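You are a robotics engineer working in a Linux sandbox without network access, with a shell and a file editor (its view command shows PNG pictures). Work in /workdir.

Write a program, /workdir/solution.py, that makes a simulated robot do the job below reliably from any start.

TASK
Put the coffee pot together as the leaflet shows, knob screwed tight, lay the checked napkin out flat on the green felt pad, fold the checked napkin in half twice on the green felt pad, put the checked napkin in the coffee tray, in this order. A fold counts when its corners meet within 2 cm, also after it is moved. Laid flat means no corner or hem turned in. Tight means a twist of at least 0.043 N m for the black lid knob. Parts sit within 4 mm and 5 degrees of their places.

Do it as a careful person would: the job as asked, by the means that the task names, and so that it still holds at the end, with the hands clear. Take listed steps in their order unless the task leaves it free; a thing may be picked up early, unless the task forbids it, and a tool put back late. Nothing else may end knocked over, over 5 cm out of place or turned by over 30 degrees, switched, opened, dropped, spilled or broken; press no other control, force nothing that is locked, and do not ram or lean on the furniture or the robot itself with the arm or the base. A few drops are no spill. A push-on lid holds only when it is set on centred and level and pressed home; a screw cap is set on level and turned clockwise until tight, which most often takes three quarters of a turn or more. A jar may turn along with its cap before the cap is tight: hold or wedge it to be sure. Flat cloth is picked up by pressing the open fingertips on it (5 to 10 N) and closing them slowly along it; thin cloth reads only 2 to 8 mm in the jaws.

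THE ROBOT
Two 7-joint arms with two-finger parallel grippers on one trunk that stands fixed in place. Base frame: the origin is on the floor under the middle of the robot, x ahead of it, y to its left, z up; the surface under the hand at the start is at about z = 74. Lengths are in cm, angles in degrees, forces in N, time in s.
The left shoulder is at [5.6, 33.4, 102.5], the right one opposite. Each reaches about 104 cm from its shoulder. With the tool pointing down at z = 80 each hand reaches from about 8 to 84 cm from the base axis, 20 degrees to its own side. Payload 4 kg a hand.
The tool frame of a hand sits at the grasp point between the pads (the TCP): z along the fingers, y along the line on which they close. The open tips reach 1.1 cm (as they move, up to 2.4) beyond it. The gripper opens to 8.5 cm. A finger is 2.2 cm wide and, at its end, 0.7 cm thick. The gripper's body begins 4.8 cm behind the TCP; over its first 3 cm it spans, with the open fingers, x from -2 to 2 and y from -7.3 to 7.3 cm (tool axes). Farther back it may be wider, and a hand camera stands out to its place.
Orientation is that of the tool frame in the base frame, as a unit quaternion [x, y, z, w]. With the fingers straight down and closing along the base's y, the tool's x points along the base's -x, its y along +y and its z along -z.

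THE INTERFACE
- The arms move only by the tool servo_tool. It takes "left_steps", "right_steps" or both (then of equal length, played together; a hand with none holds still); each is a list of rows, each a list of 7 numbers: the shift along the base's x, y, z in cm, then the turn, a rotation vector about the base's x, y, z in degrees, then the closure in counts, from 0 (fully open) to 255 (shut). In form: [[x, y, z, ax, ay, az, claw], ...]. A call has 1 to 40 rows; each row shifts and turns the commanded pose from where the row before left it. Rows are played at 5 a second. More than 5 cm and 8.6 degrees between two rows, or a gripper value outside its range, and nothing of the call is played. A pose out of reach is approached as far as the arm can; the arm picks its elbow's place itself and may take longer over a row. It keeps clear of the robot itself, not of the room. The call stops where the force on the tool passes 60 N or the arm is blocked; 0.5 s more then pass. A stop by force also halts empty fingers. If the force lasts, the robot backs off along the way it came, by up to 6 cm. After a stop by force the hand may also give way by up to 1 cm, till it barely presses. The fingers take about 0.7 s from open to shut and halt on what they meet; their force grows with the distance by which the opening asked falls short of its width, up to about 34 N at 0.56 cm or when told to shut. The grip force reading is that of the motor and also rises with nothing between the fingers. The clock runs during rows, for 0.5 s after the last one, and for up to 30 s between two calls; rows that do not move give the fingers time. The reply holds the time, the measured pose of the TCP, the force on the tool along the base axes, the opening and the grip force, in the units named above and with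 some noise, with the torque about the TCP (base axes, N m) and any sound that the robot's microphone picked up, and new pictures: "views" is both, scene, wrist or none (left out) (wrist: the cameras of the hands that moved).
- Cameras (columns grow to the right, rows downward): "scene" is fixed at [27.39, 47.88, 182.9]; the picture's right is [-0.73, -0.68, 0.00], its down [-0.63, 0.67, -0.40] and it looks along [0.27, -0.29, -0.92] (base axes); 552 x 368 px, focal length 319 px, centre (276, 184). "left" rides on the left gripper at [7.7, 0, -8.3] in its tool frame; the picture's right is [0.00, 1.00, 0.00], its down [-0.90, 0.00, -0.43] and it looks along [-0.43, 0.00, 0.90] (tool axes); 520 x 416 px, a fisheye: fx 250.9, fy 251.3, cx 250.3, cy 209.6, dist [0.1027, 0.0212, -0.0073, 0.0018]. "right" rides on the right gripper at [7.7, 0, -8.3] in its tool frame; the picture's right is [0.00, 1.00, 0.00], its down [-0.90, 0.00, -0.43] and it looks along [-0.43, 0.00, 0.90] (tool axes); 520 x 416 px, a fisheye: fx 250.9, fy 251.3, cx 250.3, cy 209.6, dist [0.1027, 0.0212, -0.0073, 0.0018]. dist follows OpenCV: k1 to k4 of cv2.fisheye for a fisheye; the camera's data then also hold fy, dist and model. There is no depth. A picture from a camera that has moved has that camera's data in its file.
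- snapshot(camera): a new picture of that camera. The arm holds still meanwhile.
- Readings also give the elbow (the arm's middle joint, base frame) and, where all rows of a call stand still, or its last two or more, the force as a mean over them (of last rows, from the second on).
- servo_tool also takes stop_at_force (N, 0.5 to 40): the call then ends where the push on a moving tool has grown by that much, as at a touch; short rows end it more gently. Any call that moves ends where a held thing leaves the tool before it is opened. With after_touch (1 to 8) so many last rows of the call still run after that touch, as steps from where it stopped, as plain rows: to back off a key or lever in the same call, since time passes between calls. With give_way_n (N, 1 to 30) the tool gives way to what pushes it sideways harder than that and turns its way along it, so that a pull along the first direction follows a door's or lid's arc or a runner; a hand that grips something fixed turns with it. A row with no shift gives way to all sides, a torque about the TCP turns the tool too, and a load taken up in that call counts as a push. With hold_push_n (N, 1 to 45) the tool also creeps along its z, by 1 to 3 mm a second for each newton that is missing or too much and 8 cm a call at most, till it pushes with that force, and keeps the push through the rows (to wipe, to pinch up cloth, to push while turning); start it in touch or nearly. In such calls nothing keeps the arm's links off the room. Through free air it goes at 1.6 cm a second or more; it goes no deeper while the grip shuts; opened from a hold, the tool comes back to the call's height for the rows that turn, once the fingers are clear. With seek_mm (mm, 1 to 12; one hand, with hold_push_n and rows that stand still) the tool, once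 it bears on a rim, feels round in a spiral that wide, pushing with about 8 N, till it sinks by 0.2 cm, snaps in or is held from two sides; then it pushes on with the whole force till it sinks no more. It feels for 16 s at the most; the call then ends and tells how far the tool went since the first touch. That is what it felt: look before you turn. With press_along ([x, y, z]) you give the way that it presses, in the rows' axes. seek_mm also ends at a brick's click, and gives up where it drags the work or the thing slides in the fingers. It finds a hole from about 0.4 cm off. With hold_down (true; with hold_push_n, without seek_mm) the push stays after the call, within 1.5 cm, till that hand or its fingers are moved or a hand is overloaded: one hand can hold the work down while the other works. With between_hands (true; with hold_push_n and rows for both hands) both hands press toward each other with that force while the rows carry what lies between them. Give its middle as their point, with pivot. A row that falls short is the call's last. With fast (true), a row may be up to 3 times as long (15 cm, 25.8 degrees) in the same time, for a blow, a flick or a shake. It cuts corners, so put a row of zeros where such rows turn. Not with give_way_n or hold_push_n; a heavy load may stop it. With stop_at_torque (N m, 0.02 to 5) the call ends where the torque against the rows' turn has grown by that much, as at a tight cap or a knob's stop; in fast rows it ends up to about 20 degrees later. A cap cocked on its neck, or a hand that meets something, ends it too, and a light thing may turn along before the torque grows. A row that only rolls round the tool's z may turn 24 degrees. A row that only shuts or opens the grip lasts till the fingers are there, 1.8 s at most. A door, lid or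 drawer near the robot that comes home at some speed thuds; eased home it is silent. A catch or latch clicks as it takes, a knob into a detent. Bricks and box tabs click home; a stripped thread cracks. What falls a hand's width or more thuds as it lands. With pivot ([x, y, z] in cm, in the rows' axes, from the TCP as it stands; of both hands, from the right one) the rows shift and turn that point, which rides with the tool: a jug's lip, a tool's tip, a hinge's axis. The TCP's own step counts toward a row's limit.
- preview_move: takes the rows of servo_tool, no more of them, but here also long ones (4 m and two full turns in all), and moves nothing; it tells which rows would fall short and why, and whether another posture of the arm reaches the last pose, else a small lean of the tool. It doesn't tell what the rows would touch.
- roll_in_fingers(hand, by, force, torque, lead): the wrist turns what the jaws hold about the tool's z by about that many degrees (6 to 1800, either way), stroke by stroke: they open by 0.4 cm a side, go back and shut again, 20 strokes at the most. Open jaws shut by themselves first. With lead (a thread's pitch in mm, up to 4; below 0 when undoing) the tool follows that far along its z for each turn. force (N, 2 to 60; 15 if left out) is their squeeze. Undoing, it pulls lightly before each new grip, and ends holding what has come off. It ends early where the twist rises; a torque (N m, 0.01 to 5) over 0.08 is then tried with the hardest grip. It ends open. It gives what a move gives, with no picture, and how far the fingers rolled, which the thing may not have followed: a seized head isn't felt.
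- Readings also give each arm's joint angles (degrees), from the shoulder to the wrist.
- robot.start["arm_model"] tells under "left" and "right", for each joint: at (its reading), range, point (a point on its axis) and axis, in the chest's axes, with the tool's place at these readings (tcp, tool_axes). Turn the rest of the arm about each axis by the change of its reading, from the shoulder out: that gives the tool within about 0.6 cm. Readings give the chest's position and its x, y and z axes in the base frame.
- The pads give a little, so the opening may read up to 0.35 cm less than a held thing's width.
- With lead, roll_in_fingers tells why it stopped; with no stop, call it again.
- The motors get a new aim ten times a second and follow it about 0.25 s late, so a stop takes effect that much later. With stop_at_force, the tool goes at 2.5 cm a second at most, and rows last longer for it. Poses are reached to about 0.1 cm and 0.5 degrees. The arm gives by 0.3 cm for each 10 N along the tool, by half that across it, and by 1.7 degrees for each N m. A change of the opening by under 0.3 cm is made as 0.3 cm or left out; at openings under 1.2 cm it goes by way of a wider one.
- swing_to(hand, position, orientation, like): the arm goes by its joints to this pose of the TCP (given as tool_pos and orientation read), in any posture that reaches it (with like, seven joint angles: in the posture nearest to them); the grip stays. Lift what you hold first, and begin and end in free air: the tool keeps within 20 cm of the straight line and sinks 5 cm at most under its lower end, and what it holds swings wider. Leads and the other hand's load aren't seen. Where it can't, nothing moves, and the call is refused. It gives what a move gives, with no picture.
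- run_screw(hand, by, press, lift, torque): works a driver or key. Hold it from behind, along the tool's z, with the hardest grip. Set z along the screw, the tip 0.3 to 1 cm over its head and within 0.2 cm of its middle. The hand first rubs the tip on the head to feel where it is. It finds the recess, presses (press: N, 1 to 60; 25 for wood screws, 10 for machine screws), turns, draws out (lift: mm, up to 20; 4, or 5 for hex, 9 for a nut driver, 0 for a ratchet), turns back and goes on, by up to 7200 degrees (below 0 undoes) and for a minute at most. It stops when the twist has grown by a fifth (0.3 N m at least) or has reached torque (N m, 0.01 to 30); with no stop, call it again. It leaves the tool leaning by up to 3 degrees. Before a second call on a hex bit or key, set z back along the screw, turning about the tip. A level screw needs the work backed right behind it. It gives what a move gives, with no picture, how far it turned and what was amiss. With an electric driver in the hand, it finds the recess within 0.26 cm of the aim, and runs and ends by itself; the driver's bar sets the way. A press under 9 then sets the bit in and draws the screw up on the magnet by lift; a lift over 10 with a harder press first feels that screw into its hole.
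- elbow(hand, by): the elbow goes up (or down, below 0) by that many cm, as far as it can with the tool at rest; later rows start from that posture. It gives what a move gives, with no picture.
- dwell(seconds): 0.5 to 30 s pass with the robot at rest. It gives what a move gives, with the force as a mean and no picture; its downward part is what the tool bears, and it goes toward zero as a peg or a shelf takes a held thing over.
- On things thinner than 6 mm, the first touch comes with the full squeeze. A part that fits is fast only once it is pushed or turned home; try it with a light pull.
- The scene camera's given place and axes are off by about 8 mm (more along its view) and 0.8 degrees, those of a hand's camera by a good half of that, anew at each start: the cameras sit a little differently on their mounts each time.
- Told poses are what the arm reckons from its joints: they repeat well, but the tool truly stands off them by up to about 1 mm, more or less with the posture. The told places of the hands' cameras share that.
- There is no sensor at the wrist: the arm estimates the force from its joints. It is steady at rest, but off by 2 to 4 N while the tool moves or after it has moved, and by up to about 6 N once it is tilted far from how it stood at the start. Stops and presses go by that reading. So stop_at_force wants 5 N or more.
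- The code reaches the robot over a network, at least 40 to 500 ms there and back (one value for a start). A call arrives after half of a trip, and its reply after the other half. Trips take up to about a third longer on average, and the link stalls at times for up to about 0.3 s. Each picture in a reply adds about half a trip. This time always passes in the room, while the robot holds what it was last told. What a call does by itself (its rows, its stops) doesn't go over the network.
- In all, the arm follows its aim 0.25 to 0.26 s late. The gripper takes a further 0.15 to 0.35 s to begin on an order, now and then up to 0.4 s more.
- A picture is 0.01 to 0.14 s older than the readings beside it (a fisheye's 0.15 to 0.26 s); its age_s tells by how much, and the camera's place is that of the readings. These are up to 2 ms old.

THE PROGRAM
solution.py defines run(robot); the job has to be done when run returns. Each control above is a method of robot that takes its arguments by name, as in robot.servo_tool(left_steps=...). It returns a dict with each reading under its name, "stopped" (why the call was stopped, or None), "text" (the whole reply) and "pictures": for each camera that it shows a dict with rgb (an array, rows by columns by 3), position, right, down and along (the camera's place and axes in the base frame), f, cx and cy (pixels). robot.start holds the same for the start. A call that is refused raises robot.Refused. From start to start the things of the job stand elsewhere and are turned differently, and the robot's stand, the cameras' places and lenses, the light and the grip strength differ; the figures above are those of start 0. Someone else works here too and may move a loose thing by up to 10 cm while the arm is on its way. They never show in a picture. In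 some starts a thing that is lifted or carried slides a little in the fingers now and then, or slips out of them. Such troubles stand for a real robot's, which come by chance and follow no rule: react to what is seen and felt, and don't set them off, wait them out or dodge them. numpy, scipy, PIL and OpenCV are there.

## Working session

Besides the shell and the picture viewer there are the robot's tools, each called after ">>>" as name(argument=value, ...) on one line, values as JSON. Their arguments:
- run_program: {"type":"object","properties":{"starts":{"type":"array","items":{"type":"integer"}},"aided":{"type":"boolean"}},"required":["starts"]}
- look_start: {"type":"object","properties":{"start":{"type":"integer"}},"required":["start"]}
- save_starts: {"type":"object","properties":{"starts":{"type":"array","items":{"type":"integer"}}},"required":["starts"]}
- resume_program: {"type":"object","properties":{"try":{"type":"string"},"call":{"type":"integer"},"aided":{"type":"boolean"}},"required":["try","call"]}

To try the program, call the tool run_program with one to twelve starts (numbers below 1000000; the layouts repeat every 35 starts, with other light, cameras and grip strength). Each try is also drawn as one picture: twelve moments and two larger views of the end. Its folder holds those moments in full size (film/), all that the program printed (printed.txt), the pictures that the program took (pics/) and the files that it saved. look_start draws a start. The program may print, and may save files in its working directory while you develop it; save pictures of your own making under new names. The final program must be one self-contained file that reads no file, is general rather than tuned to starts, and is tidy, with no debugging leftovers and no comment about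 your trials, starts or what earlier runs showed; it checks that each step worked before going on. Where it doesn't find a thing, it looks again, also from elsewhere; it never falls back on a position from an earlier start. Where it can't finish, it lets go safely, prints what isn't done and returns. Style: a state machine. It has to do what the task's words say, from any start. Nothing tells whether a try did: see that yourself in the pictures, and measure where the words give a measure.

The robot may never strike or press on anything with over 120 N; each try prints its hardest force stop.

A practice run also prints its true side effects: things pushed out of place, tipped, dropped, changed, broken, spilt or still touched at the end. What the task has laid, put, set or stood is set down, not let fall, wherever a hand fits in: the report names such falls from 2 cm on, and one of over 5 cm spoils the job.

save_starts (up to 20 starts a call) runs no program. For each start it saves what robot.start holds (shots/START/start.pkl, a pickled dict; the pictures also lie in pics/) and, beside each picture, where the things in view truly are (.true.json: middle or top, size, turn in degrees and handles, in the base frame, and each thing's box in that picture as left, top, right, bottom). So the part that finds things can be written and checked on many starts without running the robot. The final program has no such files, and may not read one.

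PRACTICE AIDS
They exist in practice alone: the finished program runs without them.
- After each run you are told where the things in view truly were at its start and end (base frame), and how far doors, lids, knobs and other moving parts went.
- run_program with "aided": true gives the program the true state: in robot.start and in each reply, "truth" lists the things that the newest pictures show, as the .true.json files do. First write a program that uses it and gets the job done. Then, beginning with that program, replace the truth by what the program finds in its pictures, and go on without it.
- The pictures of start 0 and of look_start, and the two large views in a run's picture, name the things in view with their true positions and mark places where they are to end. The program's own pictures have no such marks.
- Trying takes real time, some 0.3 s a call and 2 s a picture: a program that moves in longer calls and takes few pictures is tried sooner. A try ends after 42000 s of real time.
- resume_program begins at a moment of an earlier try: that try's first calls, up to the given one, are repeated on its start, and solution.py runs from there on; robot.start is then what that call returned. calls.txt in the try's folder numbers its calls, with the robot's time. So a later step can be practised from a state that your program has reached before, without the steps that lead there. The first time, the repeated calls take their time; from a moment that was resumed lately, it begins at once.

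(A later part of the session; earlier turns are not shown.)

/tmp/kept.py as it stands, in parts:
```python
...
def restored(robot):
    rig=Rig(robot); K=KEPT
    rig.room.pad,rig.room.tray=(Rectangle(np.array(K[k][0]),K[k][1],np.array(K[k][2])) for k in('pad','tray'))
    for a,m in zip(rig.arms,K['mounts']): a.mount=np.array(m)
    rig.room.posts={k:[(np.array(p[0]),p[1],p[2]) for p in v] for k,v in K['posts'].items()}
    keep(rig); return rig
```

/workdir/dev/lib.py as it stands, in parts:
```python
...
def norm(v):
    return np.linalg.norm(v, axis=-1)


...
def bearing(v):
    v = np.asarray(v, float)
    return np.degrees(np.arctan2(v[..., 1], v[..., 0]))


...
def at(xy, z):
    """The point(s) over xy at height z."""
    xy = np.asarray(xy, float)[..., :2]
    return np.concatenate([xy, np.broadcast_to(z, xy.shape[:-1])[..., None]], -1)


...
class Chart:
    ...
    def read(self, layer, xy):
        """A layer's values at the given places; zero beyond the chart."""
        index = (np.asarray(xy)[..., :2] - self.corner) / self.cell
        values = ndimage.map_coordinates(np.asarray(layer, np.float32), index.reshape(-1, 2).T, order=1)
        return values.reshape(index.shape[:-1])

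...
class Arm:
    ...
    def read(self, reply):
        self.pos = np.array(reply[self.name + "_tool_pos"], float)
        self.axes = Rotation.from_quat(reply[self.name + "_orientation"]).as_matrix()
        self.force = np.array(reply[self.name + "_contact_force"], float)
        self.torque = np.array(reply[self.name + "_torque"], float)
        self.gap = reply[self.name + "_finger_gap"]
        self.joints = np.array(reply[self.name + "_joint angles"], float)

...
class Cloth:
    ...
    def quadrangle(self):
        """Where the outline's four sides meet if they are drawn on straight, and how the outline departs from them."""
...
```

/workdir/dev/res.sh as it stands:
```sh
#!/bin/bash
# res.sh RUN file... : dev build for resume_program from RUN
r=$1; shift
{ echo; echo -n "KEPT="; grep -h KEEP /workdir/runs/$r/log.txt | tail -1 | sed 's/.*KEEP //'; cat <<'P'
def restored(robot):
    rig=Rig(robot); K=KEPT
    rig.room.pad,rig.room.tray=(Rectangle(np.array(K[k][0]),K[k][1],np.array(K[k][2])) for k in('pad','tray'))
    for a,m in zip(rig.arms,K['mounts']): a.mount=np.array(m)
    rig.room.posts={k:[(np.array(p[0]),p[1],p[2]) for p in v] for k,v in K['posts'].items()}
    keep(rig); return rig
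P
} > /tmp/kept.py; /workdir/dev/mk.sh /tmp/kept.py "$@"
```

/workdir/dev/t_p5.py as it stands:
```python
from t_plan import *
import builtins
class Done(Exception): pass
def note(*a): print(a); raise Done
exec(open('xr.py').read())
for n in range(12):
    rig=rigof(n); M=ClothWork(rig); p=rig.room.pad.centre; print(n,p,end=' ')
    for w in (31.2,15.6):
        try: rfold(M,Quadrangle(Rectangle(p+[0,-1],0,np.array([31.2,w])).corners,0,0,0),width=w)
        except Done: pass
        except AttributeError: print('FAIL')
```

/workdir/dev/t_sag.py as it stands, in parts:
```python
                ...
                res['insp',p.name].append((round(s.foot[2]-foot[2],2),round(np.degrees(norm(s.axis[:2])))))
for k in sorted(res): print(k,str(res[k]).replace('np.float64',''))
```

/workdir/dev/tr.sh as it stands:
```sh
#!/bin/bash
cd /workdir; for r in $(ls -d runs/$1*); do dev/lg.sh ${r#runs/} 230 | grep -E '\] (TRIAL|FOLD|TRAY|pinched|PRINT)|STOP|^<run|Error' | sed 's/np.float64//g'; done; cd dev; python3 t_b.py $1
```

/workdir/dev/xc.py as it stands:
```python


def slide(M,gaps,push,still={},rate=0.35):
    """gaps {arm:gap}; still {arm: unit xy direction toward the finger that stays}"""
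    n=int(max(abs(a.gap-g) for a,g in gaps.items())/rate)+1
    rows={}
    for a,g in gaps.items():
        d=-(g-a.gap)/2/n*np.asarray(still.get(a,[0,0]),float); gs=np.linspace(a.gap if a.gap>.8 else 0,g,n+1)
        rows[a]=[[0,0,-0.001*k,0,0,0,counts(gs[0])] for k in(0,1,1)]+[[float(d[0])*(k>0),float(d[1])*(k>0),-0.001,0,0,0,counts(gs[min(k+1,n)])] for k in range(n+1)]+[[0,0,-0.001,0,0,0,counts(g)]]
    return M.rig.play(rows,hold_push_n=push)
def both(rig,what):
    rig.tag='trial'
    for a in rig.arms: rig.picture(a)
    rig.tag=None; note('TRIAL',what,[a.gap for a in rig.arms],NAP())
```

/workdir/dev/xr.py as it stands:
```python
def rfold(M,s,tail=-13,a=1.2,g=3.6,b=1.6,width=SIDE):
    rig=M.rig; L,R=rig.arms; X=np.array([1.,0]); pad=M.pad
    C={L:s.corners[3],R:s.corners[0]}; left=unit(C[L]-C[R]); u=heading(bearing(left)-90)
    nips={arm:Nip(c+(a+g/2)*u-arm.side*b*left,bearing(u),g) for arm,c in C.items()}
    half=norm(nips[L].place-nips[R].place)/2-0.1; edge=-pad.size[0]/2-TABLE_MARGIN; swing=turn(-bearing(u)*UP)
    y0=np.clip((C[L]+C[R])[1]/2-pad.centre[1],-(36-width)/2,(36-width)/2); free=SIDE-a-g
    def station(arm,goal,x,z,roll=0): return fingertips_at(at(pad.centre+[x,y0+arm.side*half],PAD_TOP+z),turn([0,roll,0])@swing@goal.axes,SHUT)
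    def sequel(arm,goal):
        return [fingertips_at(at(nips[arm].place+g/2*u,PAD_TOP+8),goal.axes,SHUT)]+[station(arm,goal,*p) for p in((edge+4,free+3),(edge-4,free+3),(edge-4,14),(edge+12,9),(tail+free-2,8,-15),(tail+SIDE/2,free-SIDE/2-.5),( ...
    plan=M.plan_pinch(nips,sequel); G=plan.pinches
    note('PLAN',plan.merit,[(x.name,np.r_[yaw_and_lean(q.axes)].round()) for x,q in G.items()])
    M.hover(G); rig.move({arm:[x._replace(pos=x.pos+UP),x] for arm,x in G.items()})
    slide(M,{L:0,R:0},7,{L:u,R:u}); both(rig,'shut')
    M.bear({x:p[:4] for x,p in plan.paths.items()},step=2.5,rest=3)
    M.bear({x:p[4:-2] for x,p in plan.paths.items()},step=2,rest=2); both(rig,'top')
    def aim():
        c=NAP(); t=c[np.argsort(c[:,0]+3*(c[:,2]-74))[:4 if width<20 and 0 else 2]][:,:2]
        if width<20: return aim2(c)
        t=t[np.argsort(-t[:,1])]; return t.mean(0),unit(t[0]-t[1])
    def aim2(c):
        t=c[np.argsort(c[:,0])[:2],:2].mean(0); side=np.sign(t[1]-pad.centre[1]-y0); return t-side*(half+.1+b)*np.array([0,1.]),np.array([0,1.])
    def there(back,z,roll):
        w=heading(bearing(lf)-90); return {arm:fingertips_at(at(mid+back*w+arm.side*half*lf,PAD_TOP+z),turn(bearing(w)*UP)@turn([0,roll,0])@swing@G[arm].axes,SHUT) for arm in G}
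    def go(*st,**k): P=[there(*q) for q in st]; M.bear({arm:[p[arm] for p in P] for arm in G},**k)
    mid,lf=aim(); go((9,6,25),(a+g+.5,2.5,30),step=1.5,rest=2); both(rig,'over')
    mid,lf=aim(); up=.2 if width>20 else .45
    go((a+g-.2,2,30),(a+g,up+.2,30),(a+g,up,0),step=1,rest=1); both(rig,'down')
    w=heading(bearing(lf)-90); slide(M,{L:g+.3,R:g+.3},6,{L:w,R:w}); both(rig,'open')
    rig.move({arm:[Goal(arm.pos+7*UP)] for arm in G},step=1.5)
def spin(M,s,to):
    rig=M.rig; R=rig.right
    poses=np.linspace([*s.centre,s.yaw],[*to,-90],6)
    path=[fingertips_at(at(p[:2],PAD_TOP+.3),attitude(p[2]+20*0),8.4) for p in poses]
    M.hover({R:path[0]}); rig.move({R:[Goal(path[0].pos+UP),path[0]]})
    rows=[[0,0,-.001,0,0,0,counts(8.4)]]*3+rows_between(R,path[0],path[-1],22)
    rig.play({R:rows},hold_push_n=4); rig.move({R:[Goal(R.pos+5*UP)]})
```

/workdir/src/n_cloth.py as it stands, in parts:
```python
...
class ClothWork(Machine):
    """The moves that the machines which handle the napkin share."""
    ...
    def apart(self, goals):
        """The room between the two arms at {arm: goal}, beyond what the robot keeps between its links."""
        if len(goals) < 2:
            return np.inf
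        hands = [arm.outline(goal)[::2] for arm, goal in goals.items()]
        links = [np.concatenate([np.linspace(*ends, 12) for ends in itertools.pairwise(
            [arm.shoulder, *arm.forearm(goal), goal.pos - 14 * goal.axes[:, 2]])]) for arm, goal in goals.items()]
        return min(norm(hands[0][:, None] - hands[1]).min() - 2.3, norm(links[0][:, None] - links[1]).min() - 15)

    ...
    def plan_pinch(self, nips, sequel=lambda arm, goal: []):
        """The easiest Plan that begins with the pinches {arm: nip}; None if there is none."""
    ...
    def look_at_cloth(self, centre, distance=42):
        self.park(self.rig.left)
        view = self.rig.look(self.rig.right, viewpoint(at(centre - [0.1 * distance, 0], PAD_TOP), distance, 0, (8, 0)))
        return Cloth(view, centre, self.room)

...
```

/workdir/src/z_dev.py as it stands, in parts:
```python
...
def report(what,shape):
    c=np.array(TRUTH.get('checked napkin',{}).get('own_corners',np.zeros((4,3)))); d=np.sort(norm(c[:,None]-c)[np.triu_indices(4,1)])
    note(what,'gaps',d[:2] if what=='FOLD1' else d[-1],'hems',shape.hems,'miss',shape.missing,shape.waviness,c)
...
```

View /workdir/dev/o.png

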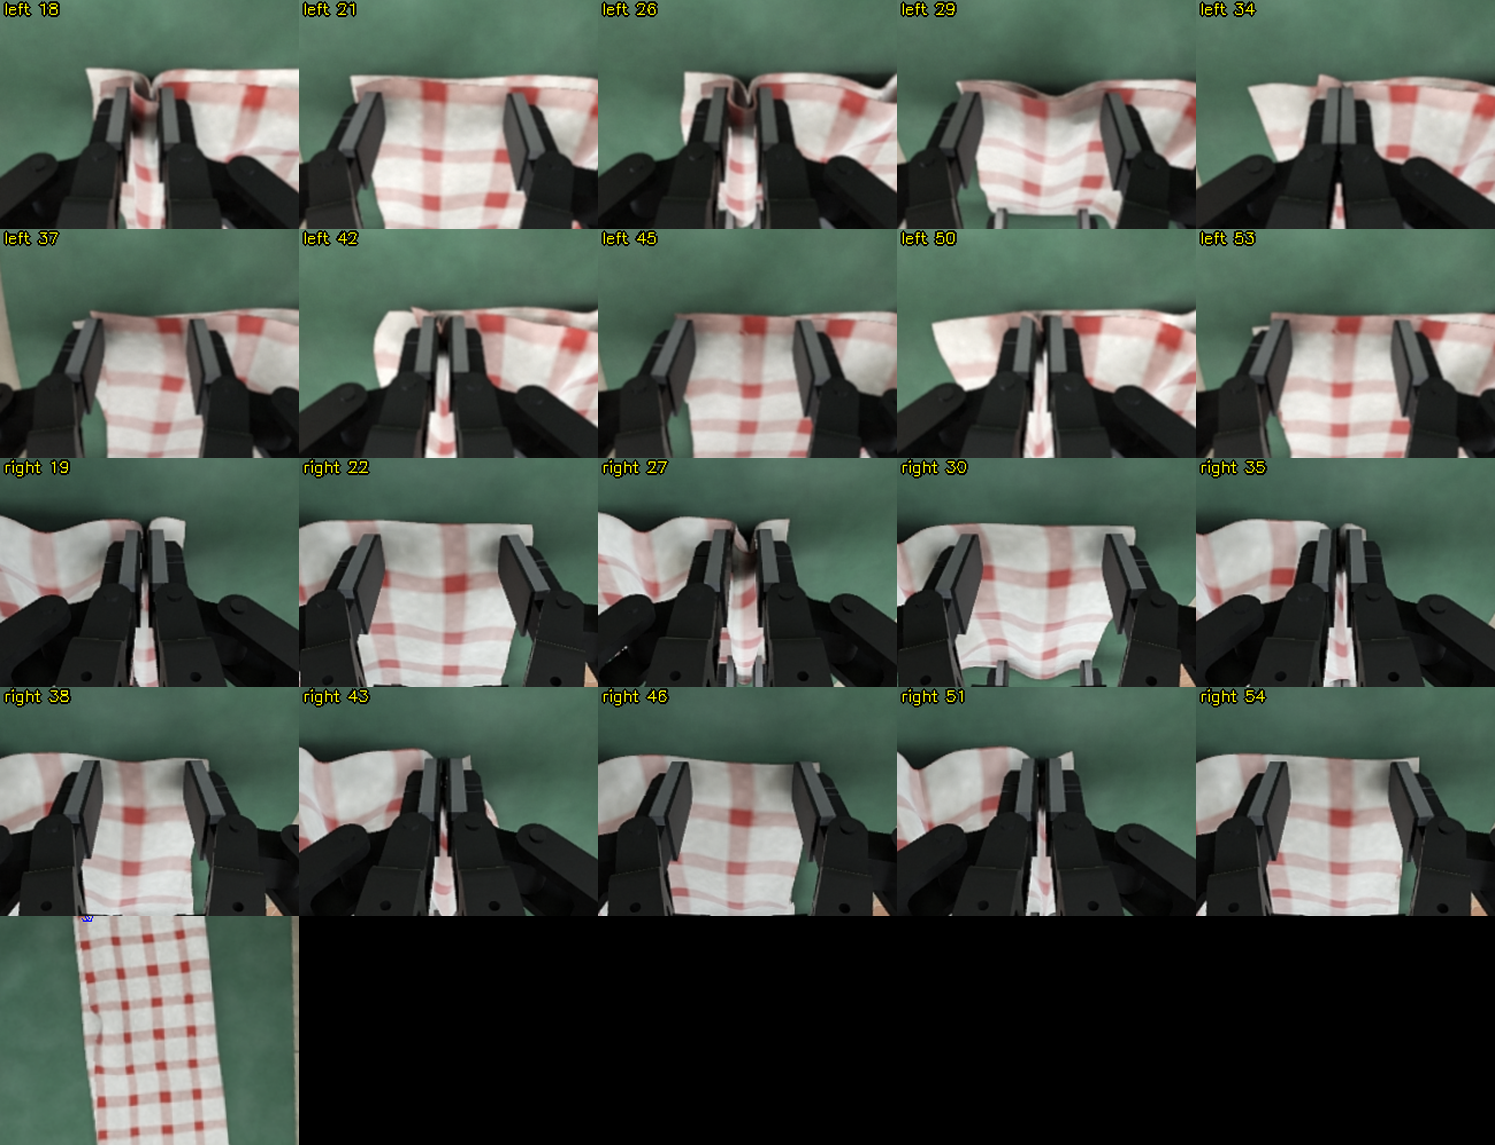

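```bash
cd /workdir; python3 - <<'E'
import sys; sys.path.insert(0,'/workdir/dev'); from ed import *
sub('n_cloth.py',"return min(norm(hands[0][:, None] - hands[1]).min() - 2.3, norm(links[0][:, None] - links[1]).min() - 15)","return min(norm(hands[0][:, None] - hands[1]).min() - 1.5, norm(links[0][:, None] - links[1]).min() - 10.7)")
p='dev/xr.py'; s=open(p).read()
s=s.replace("bearing(u),g) for arm","bearing(u),g,tilts=(0,)) for arm")
s=s.replace("plan=M.plan_pinch(nips,sequel);","plan=M.plan_pinch(nips,sequel) or M.plan_pinch({k:n._replace(tilts=(0,8,-8)) for k,n in nips.items()},sequel);")
s=s.replace("at(mid+back*w+arm.side","at(mid+(back-arm.gap/2)*w+arm.side")
s=s.replace("go((a+g-.2,2,30),(a+g,up+.2,30)","go((a+g-.5,a+.8,30),(a+g,up+.2,30)").replace("(a+g+.5,2.5,30)","(a+g,a+1.5,30)").replace("go((9,6,25)","go((a+g+3.5,6,25)")
open(p,'w').write(s)
E
cat > dev/x1.py <<'E'


def run(robot):
    rig=restored(robot); M=ClothWork(rig); L,R=rig.arms
    s=M.look_at_cloth(M.pad.centre).quadrangle()
    spin(M,s,M.pad.centre+[0,-2])
    s=M.look_at_cloth(M.pad.centre).quadrangle(); report('FOLD1',s)
    rfold(M,s,tail=-13,a=2.0,g=4.6,b=1.8,width=15.6)
    s=M.look_at_cloth(M.pad.centre+[-4,-2],30).quadrangle(); report('FOLD2',s)
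E
dev/res.sh 050_start5 dev/xc.py dev/xr.py dev/x1.py; cd dev; sed -i 's/try: rfold(M,Quadrangle(Rectangle(p+\[0,-1\],0,np.array(\[31.2,w\])).corners,0,0,0),width=w)/try: rfold(M,Quadrangle(Rectangle(p+[0,-1],6,np.array([31.2,w])).corners,0,0,0),width=w,a=2,g=4.6,b=1.8)/; s/(31.2,15.6)/(15.2,)/' t_p5.py;  python3 t_p5.py | sed 's/np.float64//g; s/array//g'
```

```text
1787 solution.py
0 [58.  15.3] ('PLAN', (5.187719040111852), [('left', ([96.,  1., -8.])), ('right', ([-84.,  -1.,   8.]))])
1 [58.  15.3] ('PLAN', (5.174624365380803), [('left', ([96.,  1., -8.])), ('right', ([-84.,  -1.,   8.]))])
2 [63.  10.3] FAIL
3 [58.   0.3] ('PLAN', (3.9666666666669004), [('left', ([96.,  0.,  0.])), ('right', ([-84.,   0.,   0.]))])
4 [58.   0.3] ('PLAN', (3.966666666666902), [('left', ([96.,  0.,  0.])), ('right', ([-84.,   0.,   0.]))])
5 [63.   5.3] ('PLAN', (4.899688669592657), [('left', ([96.,  1., -8.])), ('right', ([-84.,  -1.,   8.]))])
6 [58.   5.3] ('PLAN', (3.9666666666669057), [('left', ([96.,  0.,  0.])), ('right', ([-84.,   0.,   0.]))])
7 [58.  15.3] ('PLAN', (5.160282597097673), [('left', ([96.,  1., -8.])), ('right', ([-84.,  -1.,   8.]))])
8 [58.  -4.7] ('PLAN', (3.4157663874013418), [('left', ([96.,  0.,  0.])), ('right', ([-84.,   0.,   0.]))])
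9 [58.   5.3] ('PLAN', (3.966666666666904), [('left', ([96.,  0.,  0.])), ('right', ([-84.,   0.,   0.]))])
10 [63.  10.3] FAIL
11 [58.  -4.7] ('PLAN', (3.4239349585106647), [('left', ([96.,  0.,  0.])), ('right', ([-84.,   0.,   0.]))])
```

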